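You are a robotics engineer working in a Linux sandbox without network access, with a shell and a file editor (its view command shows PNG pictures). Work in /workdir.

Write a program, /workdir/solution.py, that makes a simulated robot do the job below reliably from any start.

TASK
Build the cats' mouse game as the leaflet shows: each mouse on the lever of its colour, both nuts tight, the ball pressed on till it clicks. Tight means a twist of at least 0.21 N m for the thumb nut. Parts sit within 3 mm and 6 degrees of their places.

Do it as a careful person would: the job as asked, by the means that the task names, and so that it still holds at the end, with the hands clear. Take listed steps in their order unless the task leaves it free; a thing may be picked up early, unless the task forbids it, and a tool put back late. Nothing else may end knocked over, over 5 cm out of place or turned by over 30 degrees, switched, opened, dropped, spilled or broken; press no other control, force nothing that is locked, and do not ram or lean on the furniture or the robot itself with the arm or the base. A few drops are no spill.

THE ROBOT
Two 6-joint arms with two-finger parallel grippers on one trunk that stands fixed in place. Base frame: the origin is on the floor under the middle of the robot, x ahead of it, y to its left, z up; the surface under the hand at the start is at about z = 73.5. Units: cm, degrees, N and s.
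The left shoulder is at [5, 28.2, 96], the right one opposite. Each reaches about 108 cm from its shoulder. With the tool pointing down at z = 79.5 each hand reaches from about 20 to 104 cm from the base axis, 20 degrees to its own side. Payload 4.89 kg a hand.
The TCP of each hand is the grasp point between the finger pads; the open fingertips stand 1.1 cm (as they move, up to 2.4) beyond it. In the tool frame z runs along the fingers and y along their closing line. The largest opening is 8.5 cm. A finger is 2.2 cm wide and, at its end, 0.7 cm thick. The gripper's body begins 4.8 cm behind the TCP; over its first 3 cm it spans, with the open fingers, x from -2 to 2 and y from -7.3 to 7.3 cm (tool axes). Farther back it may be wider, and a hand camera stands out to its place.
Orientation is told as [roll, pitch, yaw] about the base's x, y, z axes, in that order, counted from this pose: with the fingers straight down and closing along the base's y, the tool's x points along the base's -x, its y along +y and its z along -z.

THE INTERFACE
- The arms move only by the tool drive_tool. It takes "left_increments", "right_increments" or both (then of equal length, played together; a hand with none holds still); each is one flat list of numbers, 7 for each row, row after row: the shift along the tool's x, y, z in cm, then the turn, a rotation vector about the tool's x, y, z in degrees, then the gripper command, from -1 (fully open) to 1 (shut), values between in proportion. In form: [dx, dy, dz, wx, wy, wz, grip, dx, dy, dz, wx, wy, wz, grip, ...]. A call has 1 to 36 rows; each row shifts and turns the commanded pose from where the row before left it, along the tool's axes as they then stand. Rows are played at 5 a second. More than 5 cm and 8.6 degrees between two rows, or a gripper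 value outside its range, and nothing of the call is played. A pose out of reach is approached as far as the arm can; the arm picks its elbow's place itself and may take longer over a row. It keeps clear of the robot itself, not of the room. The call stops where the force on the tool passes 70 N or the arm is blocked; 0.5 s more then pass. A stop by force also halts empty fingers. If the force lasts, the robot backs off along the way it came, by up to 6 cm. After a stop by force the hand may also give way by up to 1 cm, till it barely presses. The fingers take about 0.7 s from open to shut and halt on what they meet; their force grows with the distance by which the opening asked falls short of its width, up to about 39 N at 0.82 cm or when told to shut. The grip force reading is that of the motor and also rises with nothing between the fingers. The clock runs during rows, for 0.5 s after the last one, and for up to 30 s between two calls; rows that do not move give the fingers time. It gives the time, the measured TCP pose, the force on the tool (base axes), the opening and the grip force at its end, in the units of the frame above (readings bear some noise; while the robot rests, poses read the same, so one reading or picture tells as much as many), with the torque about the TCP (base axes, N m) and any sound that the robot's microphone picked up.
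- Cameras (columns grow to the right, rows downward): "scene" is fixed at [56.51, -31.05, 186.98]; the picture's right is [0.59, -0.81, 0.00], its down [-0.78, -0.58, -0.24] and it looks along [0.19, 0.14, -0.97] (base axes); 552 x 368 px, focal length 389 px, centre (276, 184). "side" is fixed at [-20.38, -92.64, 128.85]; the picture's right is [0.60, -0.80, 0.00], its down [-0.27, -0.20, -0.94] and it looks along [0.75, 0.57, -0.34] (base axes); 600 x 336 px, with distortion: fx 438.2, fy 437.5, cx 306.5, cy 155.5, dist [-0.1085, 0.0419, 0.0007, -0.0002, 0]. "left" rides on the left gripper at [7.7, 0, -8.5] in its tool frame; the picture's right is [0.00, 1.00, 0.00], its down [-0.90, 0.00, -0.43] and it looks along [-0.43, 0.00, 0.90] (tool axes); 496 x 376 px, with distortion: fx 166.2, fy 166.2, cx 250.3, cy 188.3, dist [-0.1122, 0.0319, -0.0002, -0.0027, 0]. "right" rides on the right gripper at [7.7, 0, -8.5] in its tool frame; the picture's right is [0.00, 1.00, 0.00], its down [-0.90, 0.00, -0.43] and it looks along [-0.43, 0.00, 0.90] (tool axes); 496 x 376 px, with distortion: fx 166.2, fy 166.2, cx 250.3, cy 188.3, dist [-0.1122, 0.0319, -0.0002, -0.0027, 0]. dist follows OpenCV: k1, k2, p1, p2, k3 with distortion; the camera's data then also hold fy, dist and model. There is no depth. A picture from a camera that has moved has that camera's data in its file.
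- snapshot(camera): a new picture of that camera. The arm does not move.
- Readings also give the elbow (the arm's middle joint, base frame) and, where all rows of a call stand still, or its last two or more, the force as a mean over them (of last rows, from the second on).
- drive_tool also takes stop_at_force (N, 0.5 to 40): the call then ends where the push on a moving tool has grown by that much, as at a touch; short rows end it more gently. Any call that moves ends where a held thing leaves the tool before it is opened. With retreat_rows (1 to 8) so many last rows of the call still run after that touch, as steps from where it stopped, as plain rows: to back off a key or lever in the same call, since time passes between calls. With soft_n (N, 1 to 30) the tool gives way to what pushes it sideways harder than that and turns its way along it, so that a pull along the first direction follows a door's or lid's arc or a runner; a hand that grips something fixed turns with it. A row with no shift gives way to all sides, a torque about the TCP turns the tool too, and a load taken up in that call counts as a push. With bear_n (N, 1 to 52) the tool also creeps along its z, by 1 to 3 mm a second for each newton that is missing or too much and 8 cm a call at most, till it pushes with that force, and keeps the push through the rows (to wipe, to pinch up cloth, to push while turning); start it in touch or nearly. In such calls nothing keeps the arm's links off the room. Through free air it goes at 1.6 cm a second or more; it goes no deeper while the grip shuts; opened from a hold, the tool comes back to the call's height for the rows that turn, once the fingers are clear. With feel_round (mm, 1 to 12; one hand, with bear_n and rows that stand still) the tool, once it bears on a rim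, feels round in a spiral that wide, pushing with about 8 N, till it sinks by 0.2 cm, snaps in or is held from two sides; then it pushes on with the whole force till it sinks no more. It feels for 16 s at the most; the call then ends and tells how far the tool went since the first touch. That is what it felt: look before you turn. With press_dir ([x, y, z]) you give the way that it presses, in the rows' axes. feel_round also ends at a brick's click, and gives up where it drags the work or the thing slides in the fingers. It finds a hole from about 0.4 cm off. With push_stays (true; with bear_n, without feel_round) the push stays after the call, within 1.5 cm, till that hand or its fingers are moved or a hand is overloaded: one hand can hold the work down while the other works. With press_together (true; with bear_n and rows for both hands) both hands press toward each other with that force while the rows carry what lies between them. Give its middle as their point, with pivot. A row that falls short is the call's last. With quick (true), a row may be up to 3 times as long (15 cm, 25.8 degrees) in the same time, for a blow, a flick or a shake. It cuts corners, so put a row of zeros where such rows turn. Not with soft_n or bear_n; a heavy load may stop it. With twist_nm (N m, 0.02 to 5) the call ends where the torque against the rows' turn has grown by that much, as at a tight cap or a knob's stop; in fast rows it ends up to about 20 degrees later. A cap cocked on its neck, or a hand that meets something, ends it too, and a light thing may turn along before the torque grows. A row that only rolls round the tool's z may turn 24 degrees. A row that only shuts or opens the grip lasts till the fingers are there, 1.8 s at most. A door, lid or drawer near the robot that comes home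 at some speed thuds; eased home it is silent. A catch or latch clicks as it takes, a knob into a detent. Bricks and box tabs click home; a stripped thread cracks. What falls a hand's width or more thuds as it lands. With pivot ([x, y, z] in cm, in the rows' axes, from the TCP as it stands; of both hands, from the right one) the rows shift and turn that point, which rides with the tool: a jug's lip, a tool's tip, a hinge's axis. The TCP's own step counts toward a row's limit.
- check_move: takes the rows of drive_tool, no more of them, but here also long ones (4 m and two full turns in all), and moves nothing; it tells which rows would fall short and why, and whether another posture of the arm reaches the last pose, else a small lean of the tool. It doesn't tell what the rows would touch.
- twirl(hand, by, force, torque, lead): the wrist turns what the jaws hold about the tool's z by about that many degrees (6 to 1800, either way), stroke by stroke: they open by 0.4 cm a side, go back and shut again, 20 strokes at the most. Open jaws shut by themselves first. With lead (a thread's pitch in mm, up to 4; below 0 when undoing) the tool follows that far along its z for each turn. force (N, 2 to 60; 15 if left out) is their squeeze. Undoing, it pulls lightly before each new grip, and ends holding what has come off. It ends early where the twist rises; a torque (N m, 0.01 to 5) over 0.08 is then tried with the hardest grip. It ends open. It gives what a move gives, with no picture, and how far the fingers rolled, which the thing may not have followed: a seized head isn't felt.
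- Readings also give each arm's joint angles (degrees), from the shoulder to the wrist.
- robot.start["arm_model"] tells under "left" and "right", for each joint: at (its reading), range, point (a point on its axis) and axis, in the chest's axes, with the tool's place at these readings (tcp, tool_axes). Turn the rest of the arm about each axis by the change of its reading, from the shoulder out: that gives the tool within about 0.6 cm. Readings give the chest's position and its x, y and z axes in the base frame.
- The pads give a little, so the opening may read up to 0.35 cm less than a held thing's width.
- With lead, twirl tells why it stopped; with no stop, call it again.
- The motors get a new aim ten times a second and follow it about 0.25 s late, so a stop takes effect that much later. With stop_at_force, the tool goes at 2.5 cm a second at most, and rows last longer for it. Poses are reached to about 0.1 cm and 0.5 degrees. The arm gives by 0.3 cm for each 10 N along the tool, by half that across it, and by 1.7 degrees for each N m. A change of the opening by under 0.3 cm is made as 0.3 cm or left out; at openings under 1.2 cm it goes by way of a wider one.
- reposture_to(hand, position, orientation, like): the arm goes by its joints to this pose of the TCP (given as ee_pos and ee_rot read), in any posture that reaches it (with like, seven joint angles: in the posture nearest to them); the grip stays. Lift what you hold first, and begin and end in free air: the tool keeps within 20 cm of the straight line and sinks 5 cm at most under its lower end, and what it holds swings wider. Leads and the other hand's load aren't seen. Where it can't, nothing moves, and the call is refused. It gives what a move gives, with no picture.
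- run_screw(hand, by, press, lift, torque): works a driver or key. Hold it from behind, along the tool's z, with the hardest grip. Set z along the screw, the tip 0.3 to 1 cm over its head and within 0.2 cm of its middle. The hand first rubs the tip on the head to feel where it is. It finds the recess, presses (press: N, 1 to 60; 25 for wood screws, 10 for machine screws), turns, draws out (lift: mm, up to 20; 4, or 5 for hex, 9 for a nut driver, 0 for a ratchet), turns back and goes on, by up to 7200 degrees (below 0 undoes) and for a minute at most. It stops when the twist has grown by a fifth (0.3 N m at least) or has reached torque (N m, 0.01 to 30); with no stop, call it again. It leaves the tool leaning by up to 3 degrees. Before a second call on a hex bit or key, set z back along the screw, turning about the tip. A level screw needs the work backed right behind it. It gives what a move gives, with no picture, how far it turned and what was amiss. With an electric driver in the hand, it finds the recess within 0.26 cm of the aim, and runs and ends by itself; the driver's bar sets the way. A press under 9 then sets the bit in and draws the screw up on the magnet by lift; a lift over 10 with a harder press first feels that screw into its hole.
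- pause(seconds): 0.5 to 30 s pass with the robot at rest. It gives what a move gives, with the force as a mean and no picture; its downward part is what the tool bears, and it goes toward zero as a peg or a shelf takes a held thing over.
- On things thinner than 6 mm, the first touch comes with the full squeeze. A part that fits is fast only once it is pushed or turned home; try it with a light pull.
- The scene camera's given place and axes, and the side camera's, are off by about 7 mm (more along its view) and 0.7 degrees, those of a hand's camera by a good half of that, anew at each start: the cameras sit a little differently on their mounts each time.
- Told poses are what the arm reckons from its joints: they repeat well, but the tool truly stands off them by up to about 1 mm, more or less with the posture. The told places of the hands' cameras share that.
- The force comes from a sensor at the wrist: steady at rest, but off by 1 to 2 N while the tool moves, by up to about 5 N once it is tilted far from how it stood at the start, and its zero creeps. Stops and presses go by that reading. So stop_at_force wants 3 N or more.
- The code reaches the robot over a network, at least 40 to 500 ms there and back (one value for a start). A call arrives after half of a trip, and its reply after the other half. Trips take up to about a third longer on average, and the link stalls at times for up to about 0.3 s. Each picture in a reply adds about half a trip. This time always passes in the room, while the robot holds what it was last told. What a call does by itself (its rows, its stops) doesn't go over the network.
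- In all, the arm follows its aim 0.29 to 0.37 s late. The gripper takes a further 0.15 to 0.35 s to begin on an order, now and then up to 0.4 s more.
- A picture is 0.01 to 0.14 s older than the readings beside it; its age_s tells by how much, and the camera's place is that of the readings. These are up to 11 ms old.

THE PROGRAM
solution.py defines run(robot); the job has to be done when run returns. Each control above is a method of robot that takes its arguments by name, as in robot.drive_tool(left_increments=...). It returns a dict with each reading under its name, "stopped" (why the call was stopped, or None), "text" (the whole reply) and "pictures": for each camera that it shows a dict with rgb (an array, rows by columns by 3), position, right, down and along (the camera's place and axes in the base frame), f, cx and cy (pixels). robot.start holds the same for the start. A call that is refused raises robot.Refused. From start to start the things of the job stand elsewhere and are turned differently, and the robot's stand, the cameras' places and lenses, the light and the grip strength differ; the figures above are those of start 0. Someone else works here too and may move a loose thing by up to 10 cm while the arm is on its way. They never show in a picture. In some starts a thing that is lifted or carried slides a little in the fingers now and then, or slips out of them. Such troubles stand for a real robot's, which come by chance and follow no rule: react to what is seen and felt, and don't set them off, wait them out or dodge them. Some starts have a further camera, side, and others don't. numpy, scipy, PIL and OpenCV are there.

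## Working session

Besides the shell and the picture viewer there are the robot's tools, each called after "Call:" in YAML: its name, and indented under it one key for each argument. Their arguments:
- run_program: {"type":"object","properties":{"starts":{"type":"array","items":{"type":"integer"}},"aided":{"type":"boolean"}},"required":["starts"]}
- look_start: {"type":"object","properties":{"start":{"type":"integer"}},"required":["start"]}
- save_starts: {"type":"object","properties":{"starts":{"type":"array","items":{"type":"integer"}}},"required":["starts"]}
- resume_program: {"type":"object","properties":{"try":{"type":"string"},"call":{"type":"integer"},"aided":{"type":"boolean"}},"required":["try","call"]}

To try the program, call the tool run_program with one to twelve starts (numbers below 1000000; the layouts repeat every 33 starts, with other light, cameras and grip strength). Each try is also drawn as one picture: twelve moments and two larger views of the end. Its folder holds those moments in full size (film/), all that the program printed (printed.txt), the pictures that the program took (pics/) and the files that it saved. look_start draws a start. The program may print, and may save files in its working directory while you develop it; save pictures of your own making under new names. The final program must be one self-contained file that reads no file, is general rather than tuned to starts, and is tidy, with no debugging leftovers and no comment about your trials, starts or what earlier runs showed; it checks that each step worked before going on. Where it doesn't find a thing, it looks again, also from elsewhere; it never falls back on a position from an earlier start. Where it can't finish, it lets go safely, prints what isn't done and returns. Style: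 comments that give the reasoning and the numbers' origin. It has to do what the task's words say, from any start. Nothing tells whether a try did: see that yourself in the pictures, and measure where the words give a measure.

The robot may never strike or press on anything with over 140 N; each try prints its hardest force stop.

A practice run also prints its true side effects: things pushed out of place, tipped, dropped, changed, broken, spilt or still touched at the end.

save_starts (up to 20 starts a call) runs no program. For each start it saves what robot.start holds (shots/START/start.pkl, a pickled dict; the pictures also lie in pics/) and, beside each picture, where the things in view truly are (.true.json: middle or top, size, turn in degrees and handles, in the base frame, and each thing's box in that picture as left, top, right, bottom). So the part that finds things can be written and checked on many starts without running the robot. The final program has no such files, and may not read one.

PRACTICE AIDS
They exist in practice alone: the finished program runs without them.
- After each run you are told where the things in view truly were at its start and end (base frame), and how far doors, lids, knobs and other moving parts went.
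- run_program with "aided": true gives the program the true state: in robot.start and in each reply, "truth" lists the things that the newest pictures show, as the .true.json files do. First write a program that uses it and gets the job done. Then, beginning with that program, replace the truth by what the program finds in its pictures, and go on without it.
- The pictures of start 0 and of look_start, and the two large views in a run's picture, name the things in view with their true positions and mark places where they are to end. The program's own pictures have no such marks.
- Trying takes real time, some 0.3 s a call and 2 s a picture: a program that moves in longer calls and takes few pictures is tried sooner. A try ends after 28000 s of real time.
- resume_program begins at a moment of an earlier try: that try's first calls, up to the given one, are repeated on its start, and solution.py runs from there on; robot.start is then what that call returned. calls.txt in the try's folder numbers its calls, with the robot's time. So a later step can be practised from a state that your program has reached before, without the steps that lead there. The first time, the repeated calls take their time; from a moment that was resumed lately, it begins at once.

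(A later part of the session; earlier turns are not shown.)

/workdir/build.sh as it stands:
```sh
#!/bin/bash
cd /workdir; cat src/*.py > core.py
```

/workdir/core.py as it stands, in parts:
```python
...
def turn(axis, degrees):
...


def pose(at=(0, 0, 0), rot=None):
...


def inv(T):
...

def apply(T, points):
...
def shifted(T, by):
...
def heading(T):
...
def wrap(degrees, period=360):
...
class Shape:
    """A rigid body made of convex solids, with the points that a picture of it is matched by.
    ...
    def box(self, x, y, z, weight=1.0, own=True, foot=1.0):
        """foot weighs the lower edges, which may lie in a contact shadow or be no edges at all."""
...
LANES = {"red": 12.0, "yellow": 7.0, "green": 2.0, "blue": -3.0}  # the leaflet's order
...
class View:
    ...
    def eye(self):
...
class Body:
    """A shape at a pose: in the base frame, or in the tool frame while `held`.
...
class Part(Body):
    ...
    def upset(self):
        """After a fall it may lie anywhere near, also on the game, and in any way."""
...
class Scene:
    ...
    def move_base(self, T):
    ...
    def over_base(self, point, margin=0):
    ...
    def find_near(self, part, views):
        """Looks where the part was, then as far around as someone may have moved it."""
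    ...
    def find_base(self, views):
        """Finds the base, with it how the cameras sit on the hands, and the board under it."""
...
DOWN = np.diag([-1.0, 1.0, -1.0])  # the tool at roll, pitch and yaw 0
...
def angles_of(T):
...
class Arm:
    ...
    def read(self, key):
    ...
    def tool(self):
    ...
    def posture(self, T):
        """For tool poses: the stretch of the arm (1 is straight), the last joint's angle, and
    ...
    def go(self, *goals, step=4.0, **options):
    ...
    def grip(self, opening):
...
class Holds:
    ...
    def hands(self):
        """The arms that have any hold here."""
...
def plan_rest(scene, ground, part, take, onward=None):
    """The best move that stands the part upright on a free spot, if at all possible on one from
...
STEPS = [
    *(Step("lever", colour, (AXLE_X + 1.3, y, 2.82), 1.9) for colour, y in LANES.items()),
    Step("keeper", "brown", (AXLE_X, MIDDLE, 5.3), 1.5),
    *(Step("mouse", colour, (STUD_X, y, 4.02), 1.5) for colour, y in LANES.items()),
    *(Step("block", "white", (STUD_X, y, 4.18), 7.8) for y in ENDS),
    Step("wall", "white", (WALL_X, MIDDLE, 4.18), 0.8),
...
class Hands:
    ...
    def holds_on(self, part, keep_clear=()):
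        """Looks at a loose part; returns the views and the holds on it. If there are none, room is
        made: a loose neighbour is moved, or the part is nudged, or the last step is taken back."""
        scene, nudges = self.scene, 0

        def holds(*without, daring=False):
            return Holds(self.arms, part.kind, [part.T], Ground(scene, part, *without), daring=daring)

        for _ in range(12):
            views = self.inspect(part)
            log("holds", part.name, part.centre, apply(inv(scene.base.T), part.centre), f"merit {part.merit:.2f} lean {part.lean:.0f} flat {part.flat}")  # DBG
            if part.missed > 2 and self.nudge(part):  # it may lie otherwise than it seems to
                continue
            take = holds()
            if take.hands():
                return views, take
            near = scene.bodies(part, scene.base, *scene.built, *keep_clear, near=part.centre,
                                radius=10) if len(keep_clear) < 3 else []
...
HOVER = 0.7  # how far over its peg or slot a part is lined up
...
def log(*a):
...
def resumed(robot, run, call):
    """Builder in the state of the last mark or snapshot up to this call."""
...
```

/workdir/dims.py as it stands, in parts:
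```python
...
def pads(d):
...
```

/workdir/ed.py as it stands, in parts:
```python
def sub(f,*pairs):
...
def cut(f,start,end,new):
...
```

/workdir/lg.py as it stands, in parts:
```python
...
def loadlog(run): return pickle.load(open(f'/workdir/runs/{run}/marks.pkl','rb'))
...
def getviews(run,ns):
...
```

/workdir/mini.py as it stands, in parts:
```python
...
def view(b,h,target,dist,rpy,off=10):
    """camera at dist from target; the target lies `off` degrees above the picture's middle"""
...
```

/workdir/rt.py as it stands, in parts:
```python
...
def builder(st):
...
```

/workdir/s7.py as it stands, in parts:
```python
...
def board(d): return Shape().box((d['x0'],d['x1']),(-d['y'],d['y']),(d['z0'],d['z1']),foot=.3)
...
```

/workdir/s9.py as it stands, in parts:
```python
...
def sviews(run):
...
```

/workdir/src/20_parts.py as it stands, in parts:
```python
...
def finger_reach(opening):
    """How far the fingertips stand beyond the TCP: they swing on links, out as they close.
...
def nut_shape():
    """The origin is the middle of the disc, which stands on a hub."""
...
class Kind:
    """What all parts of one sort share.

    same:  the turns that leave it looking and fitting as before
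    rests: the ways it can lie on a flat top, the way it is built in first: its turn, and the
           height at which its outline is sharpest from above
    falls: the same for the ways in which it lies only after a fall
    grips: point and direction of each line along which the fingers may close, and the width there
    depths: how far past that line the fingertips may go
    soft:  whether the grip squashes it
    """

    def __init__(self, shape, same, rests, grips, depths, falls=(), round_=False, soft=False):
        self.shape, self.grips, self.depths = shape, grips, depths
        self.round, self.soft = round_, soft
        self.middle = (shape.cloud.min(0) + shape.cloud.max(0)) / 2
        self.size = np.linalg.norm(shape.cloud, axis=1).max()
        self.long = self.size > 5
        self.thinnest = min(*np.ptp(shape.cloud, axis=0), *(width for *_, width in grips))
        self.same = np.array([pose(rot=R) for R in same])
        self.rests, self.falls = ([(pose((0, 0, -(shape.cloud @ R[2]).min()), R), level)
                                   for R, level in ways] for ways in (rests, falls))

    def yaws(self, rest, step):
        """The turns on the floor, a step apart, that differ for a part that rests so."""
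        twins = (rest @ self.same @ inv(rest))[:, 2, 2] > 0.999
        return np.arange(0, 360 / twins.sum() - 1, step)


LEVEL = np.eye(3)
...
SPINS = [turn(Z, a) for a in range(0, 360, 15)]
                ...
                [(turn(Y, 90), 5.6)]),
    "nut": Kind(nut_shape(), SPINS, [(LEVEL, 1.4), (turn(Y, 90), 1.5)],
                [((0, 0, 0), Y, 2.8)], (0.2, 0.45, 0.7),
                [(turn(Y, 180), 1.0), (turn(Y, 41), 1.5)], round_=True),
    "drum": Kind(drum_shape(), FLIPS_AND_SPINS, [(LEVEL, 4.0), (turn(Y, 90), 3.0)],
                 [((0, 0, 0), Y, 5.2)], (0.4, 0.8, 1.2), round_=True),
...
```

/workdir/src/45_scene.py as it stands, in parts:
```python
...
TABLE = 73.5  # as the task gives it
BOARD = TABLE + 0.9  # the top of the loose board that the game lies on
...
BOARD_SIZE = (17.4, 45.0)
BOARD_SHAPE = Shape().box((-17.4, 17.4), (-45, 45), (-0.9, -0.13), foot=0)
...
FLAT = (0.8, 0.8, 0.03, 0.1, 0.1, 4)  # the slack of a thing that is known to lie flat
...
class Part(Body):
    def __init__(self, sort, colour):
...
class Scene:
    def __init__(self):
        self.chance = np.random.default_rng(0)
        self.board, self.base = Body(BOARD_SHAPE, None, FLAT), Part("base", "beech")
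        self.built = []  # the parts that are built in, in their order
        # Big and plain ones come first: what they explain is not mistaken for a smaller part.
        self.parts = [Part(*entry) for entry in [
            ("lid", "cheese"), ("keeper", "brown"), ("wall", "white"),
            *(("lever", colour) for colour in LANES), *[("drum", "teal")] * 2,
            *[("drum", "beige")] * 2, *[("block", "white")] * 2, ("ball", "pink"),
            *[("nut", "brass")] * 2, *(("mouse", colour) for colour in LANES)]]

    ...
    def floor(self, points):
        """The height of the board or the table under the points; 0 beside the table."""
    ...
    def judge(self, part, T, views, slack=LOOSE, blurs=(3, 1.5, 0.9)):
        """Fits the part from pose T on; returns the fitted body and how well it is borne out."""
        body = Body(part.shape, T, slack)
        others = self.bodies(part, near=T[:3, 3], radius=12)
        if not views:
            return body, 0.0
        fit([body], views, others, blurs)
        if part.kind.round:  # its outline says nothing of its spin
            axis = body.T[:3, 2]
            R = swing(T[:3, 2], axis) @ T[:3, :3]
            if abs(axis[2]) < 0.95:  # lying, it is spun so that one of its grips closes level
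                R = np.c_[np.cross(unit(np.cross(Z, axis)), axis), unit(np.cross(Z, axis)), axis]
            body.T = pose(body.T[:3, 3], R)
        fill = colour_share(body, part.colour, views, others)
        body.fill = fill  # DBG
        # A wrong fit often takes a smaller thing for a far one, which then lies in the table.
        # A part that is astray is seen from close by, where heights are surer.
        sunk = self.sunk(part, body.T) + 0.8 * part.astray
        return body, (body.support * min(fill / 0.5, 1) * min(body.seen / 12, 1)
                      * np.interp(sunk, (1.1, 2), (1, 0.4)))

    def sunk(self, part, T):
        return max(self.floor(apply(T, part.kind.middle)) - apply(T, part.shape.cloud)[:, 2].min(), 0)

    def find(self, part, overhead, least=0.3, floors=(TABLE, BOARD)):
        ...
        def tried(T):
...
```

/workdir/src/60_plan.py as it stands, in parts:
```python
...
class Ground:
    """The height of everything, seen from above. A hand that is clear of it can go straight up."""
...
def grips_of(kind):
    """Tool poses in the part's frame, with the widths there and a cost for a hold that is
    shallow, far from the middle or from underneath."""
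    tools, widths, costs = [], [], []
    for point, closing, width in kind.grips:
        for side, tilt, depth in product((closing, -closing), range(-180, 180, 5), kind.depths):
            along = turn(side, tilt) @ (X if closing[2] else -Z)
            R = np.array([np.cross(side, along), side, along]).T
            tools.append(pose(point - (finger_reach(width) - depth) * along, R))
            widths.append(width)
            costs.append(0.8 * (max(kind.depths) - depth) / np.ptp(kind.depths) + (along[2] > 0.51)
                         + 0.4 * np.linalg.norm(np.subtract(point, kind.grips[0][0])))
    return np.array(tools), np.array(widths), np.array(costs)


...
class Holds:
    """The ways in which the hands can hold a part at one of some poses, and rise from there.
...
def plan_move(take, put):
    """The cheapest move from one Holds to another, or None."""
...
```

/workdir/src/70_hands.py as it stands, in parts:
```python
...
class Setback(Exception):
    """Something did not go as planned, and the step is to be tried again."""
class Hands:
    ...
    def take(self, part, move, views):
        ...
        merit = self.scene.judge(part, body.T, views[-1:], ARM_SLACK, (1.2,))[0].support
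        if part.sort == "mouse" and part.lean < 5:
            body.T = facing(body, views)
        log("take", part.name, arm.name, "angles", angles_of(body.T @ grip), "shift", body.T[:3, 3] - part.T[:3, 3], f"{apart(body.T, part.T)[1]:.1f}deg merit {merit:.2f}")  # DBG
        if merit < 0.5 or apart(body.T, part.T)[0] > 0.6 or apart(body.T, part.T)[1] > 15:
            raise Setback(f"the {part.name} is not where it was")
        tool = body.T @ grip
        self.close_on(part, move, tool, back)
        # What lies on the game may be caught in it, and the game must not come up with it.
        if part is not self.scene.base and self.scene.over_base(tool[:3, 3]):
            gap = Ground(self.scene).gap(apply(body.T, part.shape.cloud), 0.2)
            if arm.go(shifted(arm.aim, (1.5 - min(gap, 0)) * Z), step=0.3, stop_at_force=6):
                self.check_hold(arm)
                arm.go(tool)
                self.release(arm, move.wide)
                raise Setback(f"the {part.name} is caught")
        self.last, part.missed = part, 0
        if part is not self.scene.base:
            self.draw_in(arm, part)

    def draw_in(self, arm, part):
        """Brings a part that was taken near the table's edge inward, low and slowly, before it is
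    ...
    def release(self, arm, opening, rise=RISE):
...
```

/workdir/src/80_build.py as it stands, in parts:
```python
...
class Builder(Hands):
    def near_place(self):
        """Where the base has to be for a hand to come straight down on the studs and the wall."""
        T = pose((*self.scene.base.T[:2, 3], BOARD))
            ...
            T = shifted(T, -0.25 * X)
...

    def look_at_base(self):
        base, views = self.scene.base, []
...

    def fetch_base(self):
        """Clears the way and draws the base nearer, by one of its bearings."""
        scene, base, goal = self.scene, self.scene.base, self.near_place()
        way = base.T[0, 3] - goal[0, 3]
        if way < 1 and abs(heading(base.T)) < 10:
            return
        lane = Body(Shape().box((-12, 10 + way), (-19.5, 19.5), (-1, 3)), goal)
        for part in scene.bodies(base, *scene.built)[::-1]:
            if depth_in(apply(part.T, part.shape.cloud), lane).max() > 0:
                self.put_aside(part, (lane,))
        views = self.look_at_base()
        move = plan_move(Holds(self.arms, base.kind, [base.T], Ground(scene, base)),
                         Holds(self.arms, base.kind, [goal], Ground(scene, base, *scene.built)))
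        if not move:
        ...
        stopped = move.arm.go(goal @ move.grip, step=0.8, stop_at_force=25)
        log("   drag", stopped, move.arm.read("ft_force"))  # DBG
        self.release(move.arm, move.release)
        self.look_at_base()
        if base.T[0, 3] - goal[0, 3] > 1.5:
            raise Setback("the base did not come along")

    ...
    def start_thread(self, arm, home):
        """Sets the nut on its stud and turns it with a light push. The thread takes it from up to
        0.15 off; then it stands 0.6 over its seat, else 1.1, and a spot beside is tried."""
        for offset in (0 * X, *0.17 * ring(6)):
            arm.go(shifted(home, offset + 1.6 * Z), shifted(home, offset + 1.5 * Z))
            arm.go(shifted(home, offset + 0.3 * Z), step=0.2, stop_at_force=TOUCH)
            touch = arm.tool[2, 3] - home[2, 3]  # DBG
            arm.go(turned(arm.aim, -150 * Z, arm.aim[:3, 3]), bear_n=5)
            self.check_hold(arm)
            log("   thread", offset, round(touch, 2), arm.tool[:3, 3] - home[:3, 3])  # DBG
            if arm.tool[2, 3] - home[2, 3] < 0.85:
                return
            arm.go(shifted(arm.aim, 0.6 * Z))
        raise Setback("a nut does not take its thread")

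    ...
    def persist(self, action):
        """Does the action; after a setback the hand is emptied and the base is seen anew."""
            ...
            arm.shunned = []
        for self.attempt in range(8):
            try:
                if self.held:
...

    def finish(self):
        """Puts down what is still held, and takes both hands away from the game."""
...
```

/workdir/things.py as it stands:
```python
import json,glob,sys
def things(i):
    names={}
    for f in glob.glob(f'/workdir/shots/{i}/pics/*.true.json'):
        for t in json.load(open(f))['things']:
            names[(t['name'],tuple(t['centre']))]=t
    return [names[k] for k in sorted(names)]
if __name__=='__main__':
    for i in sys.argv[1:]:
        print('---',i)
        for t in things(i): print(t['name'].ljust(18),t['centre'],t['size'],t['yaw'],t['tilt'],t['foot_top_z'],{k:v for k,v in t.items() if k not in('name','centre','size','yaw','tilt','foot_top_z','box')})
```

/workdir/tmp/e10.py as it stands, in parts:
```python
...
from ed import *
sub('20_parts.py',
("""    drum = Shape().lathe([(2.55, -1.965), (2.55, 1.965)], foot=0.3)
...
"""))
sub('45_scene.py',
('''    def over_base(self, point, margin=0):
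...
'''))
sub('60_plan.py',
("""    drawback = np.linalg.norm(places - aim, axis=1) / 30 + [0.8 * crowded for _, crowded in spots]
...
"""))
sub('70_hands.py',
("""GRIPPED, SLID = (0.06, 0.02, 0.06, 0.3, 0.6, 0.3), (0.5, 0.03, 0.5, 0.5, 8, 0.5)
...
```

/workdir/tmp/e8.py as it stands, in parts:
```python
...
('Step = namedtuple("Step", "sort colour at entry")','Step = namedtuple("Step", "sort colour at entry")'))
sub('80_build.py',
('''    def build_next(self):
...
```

View /workdir/tmp/a.png

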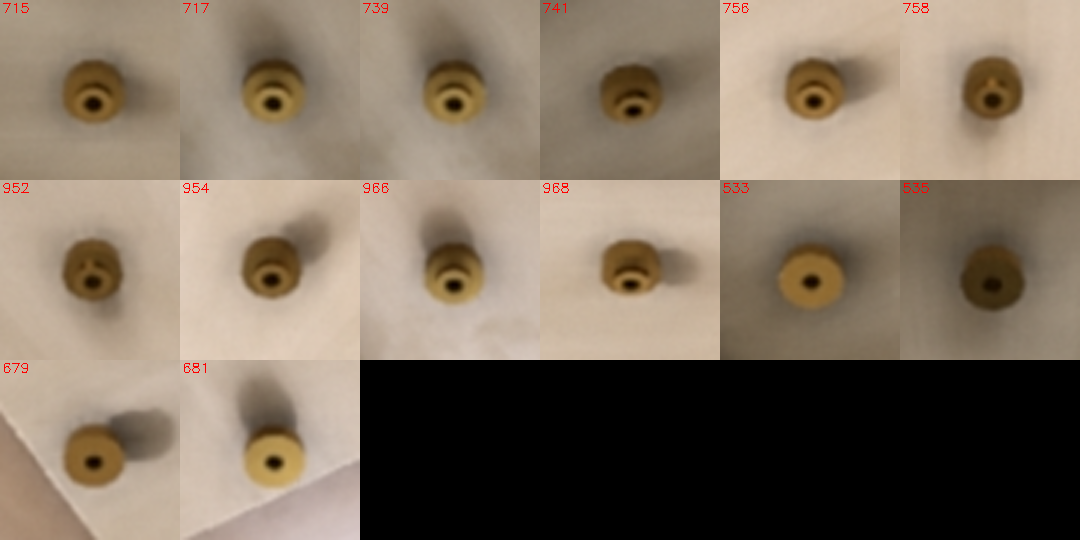

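```bash
cd /workdir; cp -r src tmp/src_d; cat > tmp/e11.py <<'E'
import sys; sys.path.insert(0,'/workdir')
from ed import *
sub('45_scene.py',
('''        # A part that is astray is seen from close by, where heights are surer.
        sunk = self.sunk(part, body.T) + 0.8 * part.astray
''','''        # From close by, heights are surer.
        close = min(np.linalg.norm(view.eye[:3, 3] - T[:3, 3]) for view in views) < 26
        sunk = self.sunk(part, body.T) + 0.8 * close
'''),
('''        return max(self.floor(apply(T, part.kind.middle)) - apply(T, part.shape.cloud)[:, 2].min(), 0)
''','''        """How deep the part would lie in the board or the table."""
        points = apply(T, part.shape.cloud)
        inside = np.min(BOARD_SIZE - abs(apply(inv(self.board.T), points)[:, :2]), 1)
        return max(np.minimum(BOARD - points[:, 2], inside).max(), TABLE - points[:, 2].min(), 0)
'''),
('''        self.board, self.base = Body(BOARD_SHAPE, None, FLAT), Part("base", "beech")
''','''        self.board, self.base = Body(BOARD_SHAPE, np.eye(4), FLAT), Part("base", "beech")
'''))
sub('20_parts.py',
('''    depths: how far past that line the fingertips may go
''','''    depths: how far past that line the fingertips may go
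    sides: how far beside that line the middle of the pads may be
'''),
('''    def __init__(self, shape, same, rests, grips, depths, falls=(), round_=False, soft=False):
        self.shape, self.grips, self.depths = shape, grips, depths
''','''    def __init__(self, shape, same, rests, grips, depths, falls=(), sides=(0,), round_=False,
                 soft=False):
        self.shape, self.grips, self.depths, self.sides = shape, grips, depths, sides
'''),
('''    "nut": Kind(nut_shape(), SPINS, [(LEVEL, 1.4), (turn(Y, 90), 1.5)],
                [((0, 0, 0), Y, 2.8)], (0.2, 0.45, 0.7),
                [(turn(Y, 180), 1.0), (turn(Y, 41), 1.5)], round_=True),
''','''    # Hub up, a nut lies so low that a leaning hand gets it only with the corners of the pads.
    "nut": Kind(nut_shape(), SPINS, [(LEVEL, 1.4), (turn(Y, 90), 1.5), (turn(Y, 180), 1.0)],
                [((0, 0, 0), Y, 2.8)], (0.05, 0.2, 0.45, 0.7), [(turn(Y, 41), 1.5)],
                sides=(0, 0.75, -0.75), round_=True),
'''))
sub('60_plan.py',
('''        for side, tilt, depth in product((closing, -closing), range(-180, 180, 5), kind.depths):
''','''        for side, tilt, depth, aside in product((closing, -closing), range(-180, 180, 5),
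                                                kind.depths, kind.sides):
'''),
('''            tools.append(pose(point - (finger_reach(width) - depth) * along, R))
''','''            tools.append(pose(point - R @ (aside, 0, finger_reach(width) - depth), R))
'''),
('''                         + 0.4 * np.linalg.norm(np.subtract(point, kind.grips[0][0])))
''','''                         + 0.4 * np.linalg.norm(np.subtract(point, kind.grips[0][0])) + 3 * abs(aside))
'''))
sub('80_build.py',
('''        0.15 off; then it stands 0.6 over its seat, else 1.1, and a spot beside is tried."""
''','''        0.15 off; then it sinks from about 1.25 over its seat to 0.75. Else a spot beside is tried."""
'''),
('''            touch = arm.tool[2, 3] - home[2, 3]  # DBG
''','''            touch = arm.tool[2, 3] - home[2, 3]
'''),
('''            if arm.tool[2, 3] - home[2, 3] < 0.85:
                return
            arm.go(shifted(arm.aim, 0.6 * Z))
''','''            height = arm.tool[2, 3] - home[2, 3]
            if height < 0.2:  # no thread would let it sink so far
                break
            if height < max(0.98, touch - 0.3):
                return
            arm.go(shifted(arm.aim, 0.6 * Z))
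'''),
('range(8):\n            try:','range(12):\n            try:'))
cut('80_build.py','    def near_place(self):','    def look_at_base(self):','''    def stretch_for(self, T):
        """How straight an arm has to be to come straight down on the studs and on the wall's slot,
        as far as they are still bare, with the base at pose T."""
        far = [pose((*step.at[:2], 11), DOWN) for step in STEPS[len(self.scene.built):]
               if step.sort in ("wall", "nut")]
        return max((min(arm.posture(T @ tool)[0] for arm in self.arms) for tool in far), default=0)

''')
cut('80_build.py','    def fetch_base(self):','        lane = Body(','''    def fetch_base(self):
        """Where the base is too far off, clears the way and draws it nearer by one of its bearings.
        It is brought a good cm nearer than needed, as it creeps while parts are set in."""
        scene, base = self.scene, self.scene.base
        if self.stretch_for(base.T) < (0.989 if scene.built else 0.982) and abs(heading(base.T)) < 10:
            return
        goal = pose((*base.T[:2, 3], BOARD))
        while self.stretch_for(goal) > 0.974:
            goal = shifted(goal, -0.25 * X)
        way = base.T[0, 3] - goal[0, 3]
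''')
sub('80_build.py',
('''        move = plan_move(Holds(self.arms, base.kind, [base.T], Ground(scene, base)),
''','''        keepers = [part for part in scene.built if part.sort == "keeper"]  # it is as wide as they are
        move = plan_move(Holds(self.arms, base.kind, [base.T], Ground(scene, base, *keepers)),
'''),
('''        if base.T[0, 3] - goal[0, 3] > 1.5:
''','''        if self.stretch_for(base.T) > 0.989:
'''))
E
python3 tmp/e11.py && ./build.sh; grep -h -A1 "   drag" runs/03[34]*/log.txt | cut -c1-120; cat tmp/t8.py | head -50
```

```text
[125]    drag None [ 0.3  0.  -2.6]
[131] base [77.78 -3.16 74.28] [ 0.23 -0.41 -0.03] [0.71]
--
[103]    drag None [ 0.5 -0.4 -1.8]
[109] base [ 81.09 -13.14  74.44] [ 0.17  0.05 -0.05] [0.78]
--
[98]    drag None [-0.4 -0.1 -1.5]
[104] base [79.98  2.01 74.46] [ 0.04 -0.06 -0.21] [0.78]
--
[83]    drag None [ 1.4 -0.3 -1.6]
[89] base [ 82.15 -18.16  74.39] [ 0.2   0.12 -0.29] [0.79]
--
[69]    drag None [ 0.2 -0.7 -3.5]
[75] base [ 82.   -18.27  74.44] [0.02 0.05 0.24] [0.77]
--
[83]    drag None [ 0.  -0.9 -2.1]
[89] base [ 80.84 -13.09  74.47] [-0.09  0.06  0.15] [0.74]
--
[133]    drag None [ 0.9  0.4 -1.5]
[139] base [ 82.14 -18.09  74.39] [-0.14  0.27 -0.4 ] [0.79]
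--
[84]    drag None [ 0.2 -1.2 -1.1]
[90] base [ 80.95 -13.09  74.4 ] [ 0.13  0.17 -0.59] [0.71]
--
[87]    drag None [-0.1  0.  -1.1]
[93] base [ 82.14 -18.2   74.42] [ 0.04 -0.13 -0.35] [0.75]
--
[98]    drag None [ 1.6  0.6 -1.6]
[104] base [77.73 -3.12 74.45] [ 0.01 -0.07 -0.21] [0.77]
--
[69]    drag None [ 0.4 -0.1 -2.3]
[75] base [ 82.14 -18.25  74.43] [-0.06  0.05 -0.46] [0.74]
import sys; sys.path.insert(0,'/workdir')
from rt import *
M,L=loadlog('032_start1'); D={l[0]:l for l in L}
for c in (243,298,403,413):
    e=[l for l in L if l[0]<=c and l[1]=='snapshot'][-1]
    b=builder({**e[3]['state'],'arms':[(*v[:3],[v[3]]*9) for v in e[3]['state']['arms']]}); S=b.scene
    part=[p for p in S.parts if p.name=='yellow mouse'][0]
    V=getviews('032_start1',[l[0] for l in L if l[0]<=c and l[1]=='snapshot'][-2:])
    t=time.time(); S.find_near(part,V); print(c,part.centre,part.lean,part.merit,part.T[:3,2],'%.1fs'%(time.time()-t))
    step=[s for s in STEPS if s.sort=='mouse' and s.colour=='yellow'][0]
    for hop in range(4):
        g=Ground(S,part); t=time.time()
        take=Holds(b.arms,part.kind,[part.T],g)
        put=Holds(b.arms,part.kind,[S.base.T@pose(step.at)],g,step.entry+HOVER)
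        m=plan_move(take,put) if part.lean<5 else None
        if m: print('   direct',m.arm.name,round(m.cost,1)); break
        m=plan_rest(S,g,part,take,put)
        print('  ','%.1fs'%(time.time()-t),[a.name for a in take.hands()],m and (m.arm.name,round(m.cost,1),angles_of(m.start@m.grip).round(),'->',m.goal[:3,3].round(),m.goal[:3,2].round(1),angles_of(m.goal@m.grip).round()))
        if not m: break
        part.T=m.goal
```

```bash
cd /workdir; grep -n "board.T is" src/*.py; cat > tmp/u6.py <<'E'
import sys; sys.path.insert(0,'/workdir')
from rt import *
run='034_start55'
M,L=loadlog(run); D={l[0]:l for l in L}
def at(c):
    st=D[c][3]['state']; return builder({**st,'arms':[(*v[:3],[v[3]]*9) for v in st['arms']]})
for ns,c in ((739,741),744),((756,758),761),((966,968),971):
    b=at(c); S=b.scene; V=getviews(run,ns)
    part=min([p for p in S.parts if p.sort=='nut' and p.on_base is None],key=lambda p:np.linalg.norm(p.centre-V[-1].tool[:3,3]))
    t=time.time(); S.find_near(part,V); print(c,part.centre,part.lean,part.merit,part.flat,'%.1fs'%(time.time()-t))
    step=STEPS[len(S.built)]
    for hop in range(4):
        g=Ground(S,part); t=time.time()
        take=Holds(b.arms,part.kind,[part.T],g)
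        put=Holds(b.arms,part.kind,[S.base.T@pose(step.at)],g,step.entry+HOVER,3)
        m=plan_move(take,put) if part.lean<5 else None
        if m: print('   direct',m.arm.name,round(m.cost,1),m.grip[:3,3],'%.1fs'%(time.time()-t)); break
        m=plan_rest(S,g,part,take,put)
        print('  ','%.1fs'%(time.time()-t),[a.name for a in take.hands()],m and (m.arm.name,round(m.cost,1),angles_of(m.start@m.grip).round(),inv(m.grip)[:3,3],'->',m.goal[:3,3].round(),m.goal[:3,2].round(1),angles_of(m.goal@m.grip).round()))
        if not m: break
        part.T=m.goal
for c in sorted(M):
    if M[c]['name']!='step' or c>730: continue
    b=builder(M[c]); S=b.scene; base=S.base
    goal=shifted(pose((*base.T[:2,3],BOARD)),-1.5*X); keepers=[p for p in S.built if p.sort=='keeper']
    m=plan_move(Holds(b.arms, base.kind, [base.T], Ground(S, base, *keepers)),Holds(b.arms, base.kind, [goal], Ground(S, base, *S.built)))
    print(c,M[c]['step'][:2],base.T[:2,3],round(heading(base.T),1),round(b.stretch_for(base.T),4),m and (m.arm.name,round(m.cost,1),m.width,angles_of(m.start@m.grip).round(),m.wide))
E
python3 tmp/u6.py; cat > tmp/u7.py <<'E'
import sys,glob,os; sys.path.insert(0,'/workdir')
from s9 import *
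from things import things
from multiprocessing import Pool
def one(run):
    V=sviews(run)[:14]; S=Scene(); t=time.time(); ok=S.find_base(V)
    b=[t for t in things(int(run.split('start')[1])%33) if t['name']=='beech base'][0]['centre']
    return f"{run[2:]} {int(ok)} {(S.base.T[:2,3]-b[:2]).round(1)} {(S.board.T[:2,3]-b[:2]).round(1)} {S.base.support:.2f} {S.board.support:.2f} {time.time()-t:.0f}s"
runs=[os.path.basename(r) for r in sorted(glob.glob('runs/008*')+glob.glob('runs/03[2-4]*')+glob.glob('runs/028*'))]
with Pool(2) as p:
    for l in p.map(one,runs): print(l)
E
time python3 tmp/u7.py
```

```text
744 [82.51 16.13 75.16] 179.9906592247294 0.8199647804897444 True 0.2s
   10.2s ['left', 'right'] ('left', np.float64(16.0), array([ 0., 55., 60.]), array([-0.75,  0.  ,  2.1 ]), '->', array([82., 30., 75.]), array([ 0.5, -0.9,  0. ]), array([  0., -35., -60.]))
   1.5s ['left'] ('left', np.float64(9.5), array([  0., -40., 120.]), array([-0.  ,  0.  ,  2.25]), '->', array([78.,  4., 75.]), array([0., 0., 1.]), array([-0., 50., 60.]))
   direct right 0.8 [0.  0.  1.6] 0.1s
761 [ 92.02 -44.34  75.13] 179.99481166967297 0.8597093318008565 True 0.3s
   9.7s ['right'] ('right', np.float64(14.0), array([   0.,   55., -105.]), array([-0.75,  0.  ,  2.25]), '->', array([ 82., -54.,  76.]), array([ 0.3, -1. ,  0. ]), array([  0., -35., -75.]))
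   0.8s ['right'] ('right', np.float64(3.5), array([  0.,  50., -75.]), array([0. , 0. , 2.1]), '->', array([ 88., -44.,  75.]), array([0., 0., 1.]), array([  0., -40., -15.]))
   direct right 0.1 [0.  0.  1.6] 0.0s
971 [ 81.59 -44.31  75.12] 179.99148804835184 0.7963042656027767 True 0.2s
   12.6s ['right'] ('right', np.float64(14.0), array([ -0.,  55., -75.]), array([-0.75,  0.  ,  2.25]), '->', array([ 82., -56.,  76.]), array([-0., -1.,  0.]), array([  0., -35., -90.]))
   0.8s ['right'] ('right', np.float64(3.5), array([  0.,  55., -90.]), array([0. , 0. , 2.1]), '->', array([ 88., -44.,  75.]), array([0., 0., 1.]), array([ -0., -35., -15.]))
   direct right 0.1 [0.  0.  1.6] 0.0s
43 ('lever', 'red') [ 88.67 -18.16] -0.1 1.0521 ('right', np.float64(0.0), np.float64(2.75), array([-0., -0., -0.]), np.float64(4.35))
113 ('lever', 'yellow') [ 82.18 -18.16] -0.3 0.9821 ('right', np.float64(0.0), np.float64(2.75), array([ 0.,  0., -0.]), np.float64(4.35))
132 ('lever', 'green') [ 82.18 -18.14] -0.2 0.9824 ('right', np.float64(0.0), np.float64(2.75), array([ 0.,  0., -0.]), np.float64(4.35))
149 ('lever', 'green') [ 82.11 -18.19] -0.4 0.9813 ('right', np.float64(0.0), np.float64(2.75), array([-0.,  0., -0.]), np.float64(4.35))
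174 ('lever', 'blue') [ 82.11 -18.16] -0.3 0.9815 ('right', np.float64(1.0), np.float64(2.4), array([ 0.,  0., 90.]), np.float64(3.5999999999999996))
193 ('keeper', 'brown') [ 82.13 -18.16] -0.3 0.9816 ('right', np.float64(1.0), np.float64(2.4), array([ 0.,  0., 90.]), np.float64(3.5999999999999996))
227 ('mouse', 'red') [ 82.22 -18.17] -0.3 0.9791 ('right', np.float64(1.1), np.float64(2.4), array([-0., -0., 90.]), np.float64(3.5999999999999996))
263 ('mouse', 'yellow') [ 82.15 -18.15] -0.5 0.9806 ('right', np.float64(1.0), np.float64(2.4), array([-0.,  0., 90.]), np.float64(3.5999999999999996))
286 ('mouse', 'green') [ 82.12 -18.18] -0.5 0.9832 ('right', np.float64(1.0), np.float64(2.4), array([ 0.,  0., 89.]), np.float64(3.5999999999999996))
305 ('mouse', 'blue') [ 82.16 -18.07] -0.6 0.9831 ('right', np.float64(1.0), np.float64(2.4), array([ 0.,  0., 89.]), np.float64(3.5999999999999996))
343 ('block', 'white') [ 82.11 -18.2 ] -0.6 0.9814 ('right', np.float64(1.0), np.float64(2.4), array([ 0.,  0., 89.]), np.float64(3.5999999999999996))
365 ('block', 'white') [ 82.09 -18.22] -0.6 0.9804 ('right', np.float64(1.0), np.float64(2.4), array([-0.,  0., 89.]), np.float64(3.5999999999999996))
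399 ('block', 'white') [ 82.14 -18.16] -0.6 0.9818 ('right', np.float64(1.0), np.float64(2.4), array([-0.,  0., 89.]), np.float64(3.5999999999999996))
443 ('block', 'white') [ 82.15 -18.2 ] -0.7 0.9818 ('right', np.float64(1.0), np.float64(2.4), array([-0.,  0., 89.]), np.float64(3.5999999999999996))
472 ('wall', 'white') [ 82.19 -18.14] -0.7 0.9826 ('right', np.float64(1.0), np.float64(2.4), array([-0.,  0., 89.]), np.float64(3.5999999999999996))
492 ('lid', 'cheese') [ 82.08 -18.2 ] -0.6 0.9829 ('right', np.float64(1.0), np.float64(2.4), array([ 0.,  0., 89.]), np.float64(3.5999999999999996))
515 ('nut', 'brass') [ 82.13 -18.16] -0.5 0.9834 None
587 ('nut', 'brass') [ 82.4  -17.73] -1.1 0.9892 None
640 ('nut', 'brass') [ 82.43 -17.75] -1.1 0.9883 None
671 ('nut', 'brass') [ 82.43 -17.73] -1.1 0.9889 None
712 ('nut', 'brass') [ 82.32 -17.64] -1.0 0.8967 None
730 ('nut', 'brass') [ 82.4  -17.68] -1.1 0.893 None
8_start10 1 [ 0.  -0.1] [-4.8 -0.1] 0.79 0.81 6s
8_start14 1 [ 0.  -0.1] [-4.8 -0.1] 0.81 0.81 6s
8_start17 1 [ 0.  -0.1] [-4.8 -0. ] 0.76 0.82 6s
8_start18 1 [ 0.  -0.1] [-4.8 -0.1] 0.81 0.81 7s
8_start2 1 [-0.  -0.1] [-4.8 -0.1] 0.79 0.76 7s
8_start22 1 [ 0.1 -0.2] [-4.8 -0.2] 0.82 0.83 6s
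8_start25 1 [ 0. -0.] [-4.8 -0.1] 0.81 0.78 7s
8_start3 1 [ 0.  -0.1] [-4.8 -0.1] 0.80 0.80 7s
8_start31 1 [ 0.  -0.1] [-4.9 -0.1] 0.80 0.73 6s
8_start4 1 [ 0.1 -0.1] [-4.7 -0.2] 0.81 0.78 7s
8_start8 1 [ 0.  -0.1] [-4.8 -0.1] 0.80 0.85 6s
8_start9 1 [ 0.1 -0.1] [-4.7 -0.1] 0.79 0.78 7s
8_start0 1 [ 0.1 -0.3] [-4.7 -0.2] 0.75 0.80 7s
8_start14 1 [-0.1 -0.2] [-4.9 -0.3] 0.79 0.81 7s
8_start5 1 [-0.1  0. ] [-4.9  0.1] 0.80 0.84 7s
8_start7 1 [-0.1 -0.5] [-5.  -0.3] 0.79 0.78 7s
2_start1 1 [-0.  -0.4] [-4.9 -0.4] 0.80 0.81 8s
2_start9 1 [ 0.1 -0. ] [-4.8 -0. ] 0.78 0.75 7s
3_start35 1 [-0.1  0.1] [-4.9  0. ] 0.75 0.75 6s
3_start36 1 [-0. -0.] [-4.9  0. ] 0.80 0.79 7s
3_start37 1 [-0.1 -0.1] [-4.9 -0.1] 0.77 0.77 7s
3_start39 1 [-0.1 -0.1] [-4.9 -0.1] 0.79 0.82 7s
3_start43 1 [-0.  -0.2] [-4.9 -0.2] 0.79 0.79 7s
3_start44 1 [-0.2 -0. ] [-5.1  0. ] 0.79 0.81 7s
4_start37 1 [-0.3 -0.1] [-5.1 -0.1] 0.78 0.78 7s
4_start5 1 [-0.   0.1] [-4.8  0.1] 0.79 0.84 7s
4_start51 1 [ 0.  -0.4] [-4.8 -0.3] 0.77 0.75 7s
4_start55 1 [-0.2 -0.3] [-5.1 -0.2] 0.79 0.82 7s
4_start58 1 [-0.  -0.2] [-4.9 -0.2] 0.77 0.76 7s
4_start8 1 [-0.2  0.2] [-5.   0.2] 0.77 0.86 7s
real	1m51.142s
user	3m15.380s
sys	0m1.584s
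```

```bash
cd /workdir; cat > tmp/e12.py <<'E'
import sys; sys.path.insert(0,'/workdir')
from ed import *
cut('80_build.py','        keepers = [part for','        self.release(move.arm, move.release)\n        self.look_at_base()','''        handle = [base, *(part for part in scene.built if part.sort in ("keeper", "lid"))][-1]
        holds = Holds(self.arms, handle.kind, [handle.T], Ground(scene, handle))
        move, way = plan_move(holds, holds), goal @ inv(base.T)
        if not move:
            raise Setback("the base is out of reach")
        self.take(handle, move, views)
        stopped = move.arm.go(way @ move.arm.aim, step=0.8, stop_at_force=25)
        log("   drag", stopped, move.arm.read("ft_force"))  # DBG
        scene.move_base(move.arm.tool @ inv(move.start @ move.grip) @ start)
''')
sub('80_build.py',
('''        views = self.look_at_base()
        handle''','''        views, start = self.look_at_base(), base.T
        handle'''),
('move, way = plan_move(holds, holds), goal @ inv(base.T)','move = plan_move(holds, holds)'),
('''        stopped = move.arm.go(way @ move.arm.aim, step=0.8, stop_at_force=25)
''','''        grip = inv(start) @ move.start @ move.grip
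        move.arm.go(goal @ grip, step=0.8, stop_at_force=25)
'''),
('''        log("   drag", stopped, move.arm.read("ft_force"))  # DBG
        scene.move_base(move.arm.tool @ inv(move.start @ move.grip) @ start)
        self.release(move.arm, move.release)
''','''        log("   drag", handle.name, move.arm.reply["stopped"], move.arm.read("ft_force"))  # DBG
        reached = move.arm.tool @ inv(grip)
        self.release(move.arm, move.wide)
        scene.move_base(reached)
'''),
('''        way = base.T[0, 3] - goal[0, 3]
        lane = Body(Shape().box((-12, 10 + way),''','''        lane = Body(Shape().box((-12, 10 + base.T[0, 3] - goal[0, 3]),'''),
('''clears the way and draws it nearer by one of its bearings.
        It is brought a good cm nearer than needed, as it creeps while parts are set in."""''',
'''clears the way and draws it nearer, by a bearing or by
        what sits on its pegs. It comes a good cm nearer than needed, as it creeps under the work."""'''))
sub('70_hands.py',
('''        # What lies on the game may be caught in it, and the game must not come up with it.
        if part is not self.scene.base and self.scene.over_base(tool[:3, 3]):
''','''        if part in (self.scene.base, *self.scene.built):  # the game is only drawn along
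            return
        # What lies on the game may be caught in it, and the game must not come up with it.
        if self.scene.over_base(tool[:3, 3]):
'''),
('''        if part is not self.scene.base:
            self.draw_in(arm, part)
''','''        self.draw_in(arm, part)
'''))
E
python3 tmp/e12.py && sed -n '/def fetch_base/,/def see_with_game/p' src/80_build.py; cat exp.sh; cat > exp/flip.py <<'E'
@guarded
def run(robot):
    b, st = resumed(robot, '034_start55', 730)
    x0 = b.scene.base.T[0, 3]
    b.stretch_for = lambda T: 0.99 + (T[0, 3] - x0) / 81
    b.fetch_base()
    del b.stretch_for
    for p in b.scene.parts:
        if p.sort == "nut" and p not in b.scene.built: p.upset()
    while len(b.scene.built) < 15:
        b.persist(b.build_next)
    b.finish()
E
./exp.sh exp/flip.py
```

```text
    def fetch_base(self):
        """Where the base is too far off, clears the way and draws it nearer, by a bearing or by
        what sits on its pegs. It comes a good cm nearer than needed, as it creeps under the work."""
        scene, base = self.scene, self.scene.base
        if self.stretch_for(base.T) < (0.989 if scene.built else 0.982) and abs(heading(base.T)) < 10:
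            return
        goal = pose((*base.T[:2, 3], BOARD))
        while self.stretch_for(goal) > 0.974:
            goal = shifted(goal, -0.25 * X)
        lane = Body(Shape().box((-12, 10 + base.T[0, 3] - goal[0, 3]), (-19.5, 19.5), (-1, 3)), goal)
        for part in scene.bodies(base, *scene.built)[::-1]:
            if depth_in(apply(part.T, part.shape.cloud), lane).max() > 0:
                self.put_aside(part, (lane,))
        views, start = self.look_at_base(), base.T
        handle = [base, *(part for part in scene.built if part.sort in ("keeper", "lid"))][-1]
        holds = Holds(self.arms, handle.kind, [handle.T], Ground(scene, handle))
        move = plan_move(holds, holds)
        if not move:
            raise Setback("the base is out of reach")
        self.take(handle, move, views)
        grip = inv(start) @ move.start @ move.grip
        move.arm.go(goal @ grip, step=0.8, stop_at_force=25)
        log("   drag", handle.name, move.arm.reply["stopped"], move.arm.read("ft_force"))  # DBG
        reached = move.arm.tool @ inv(grip)
        self.release(move.arm, move.wide)
        scene.move_base(reached)
        self.look_at_base()
        if self.stretch_for(base.T) > 0.989:
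            raise Setback("the base did not come along")

    def see_with_game(self, views, *trials):
#!/bin/bash
# exp.sh file : solution.py = core + experiment
cd /workdir && ./build.sh && cat core.py $1 > solution.py && python3 -m py_compile solution.py && wc -l solution.py
2403 solution.py
```

Call:
resume_program:
  try: "034_start55"
  call: 730
  aided: true

```text
start 55: the program ran to its end; ended at 2143 s after 91 calls; force stops 0; side effects: none; picture: runs/035_start55/film.png
truly, at the start (base frame, cm): beech base middle [88.7, -18.0, 83.8], turned -90.0 degrees; red lever middle [91.0, 13.8, 75.7], turned -90.0 degrees; red mouse middle [62.9, -46.4, 74.8], turned 91.0 degrees; yellow lever middle [91.0, 6.3, 75.7], turned -90.0 degrees; yellow mouse middle [78.2, 12.3, 76.6], turned -90.0 degrees; green lever middle [91.0, -42.3, 75.7], turned -90.0 degrees; green mouse middle [78.2, -48.3, 76.6], turned -90.0 degrees; blue lever middle [91.0, -49.8, 75.7], turned -90.0 degrees; blue mouse middle [62.3, 20.8, 74.8], turned 93.0 degrees; keeper bar middle [84.3, 29.6, 74.8], turned 41.0 degrees; back wall middle [88.0, -57.5, 77.1], turned 0.0 degrees; side block middle [63.9, -1.5, 76.2], turned -172.0 degrees; side block middle [74.4, -0.2, 77.1], turned 0.0 degrees; cheese lid middle [72.1, -18.6, 75.0], turned -90.0 degrees; beige sisal drum middle [71.0, 8.0, 76.4], turned -90.0 degrees; teal sisal drum middle [64.6, -27.1, 76.0], turned 98.0 degrees
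truly, at the end (base frame, cm): beech base middle [81.1, -17.7, 83.8], turned -90.0 degrees; red lever middle [79.4, -5.7, 78.6], turned -90.0 degrees; red mouse middle [85.6, -5.7, 80.7], turned -89.0 degrees; yellow lever middle [79.4, -10.8, 78.6], turned -90.0 degrees; yellow mouse middle [85.6, -10.7, 80.7], turned -88.0 degrees; green lever middle [79.4, -15.7, 78.6], turned -89.0 degrees; green mouse middle [85.5, -15.6, 80.7], turned -89.0 degrees; blue lever middle [79.5, -20.7, 78.6], turned -90.0 degrees; blue mouse middle [85.6, -20.6, 80.7], turned -94.0 degrees; keeper bar middle [78.2, -13.2, 79.7], turned -90.0 degrees; back wall middle [89.7, -13.2, 78.6], turned 90.0 degrees; side block middle [85.6, -1.9, 78.6], turned -89.0 degrees; side block middle [85.6, -24.4, 78.6], turned -90.0 degrees; cheese lid middle [85.7, -13.1, 82.0], turned -90.0 degrees; beige sisal drum middle [71.0, 8.0, 76.4], turned -90.0 degrees; teal sisal drum middle [64.6, -27.1, 76.0], turned 98.0 degrees
```

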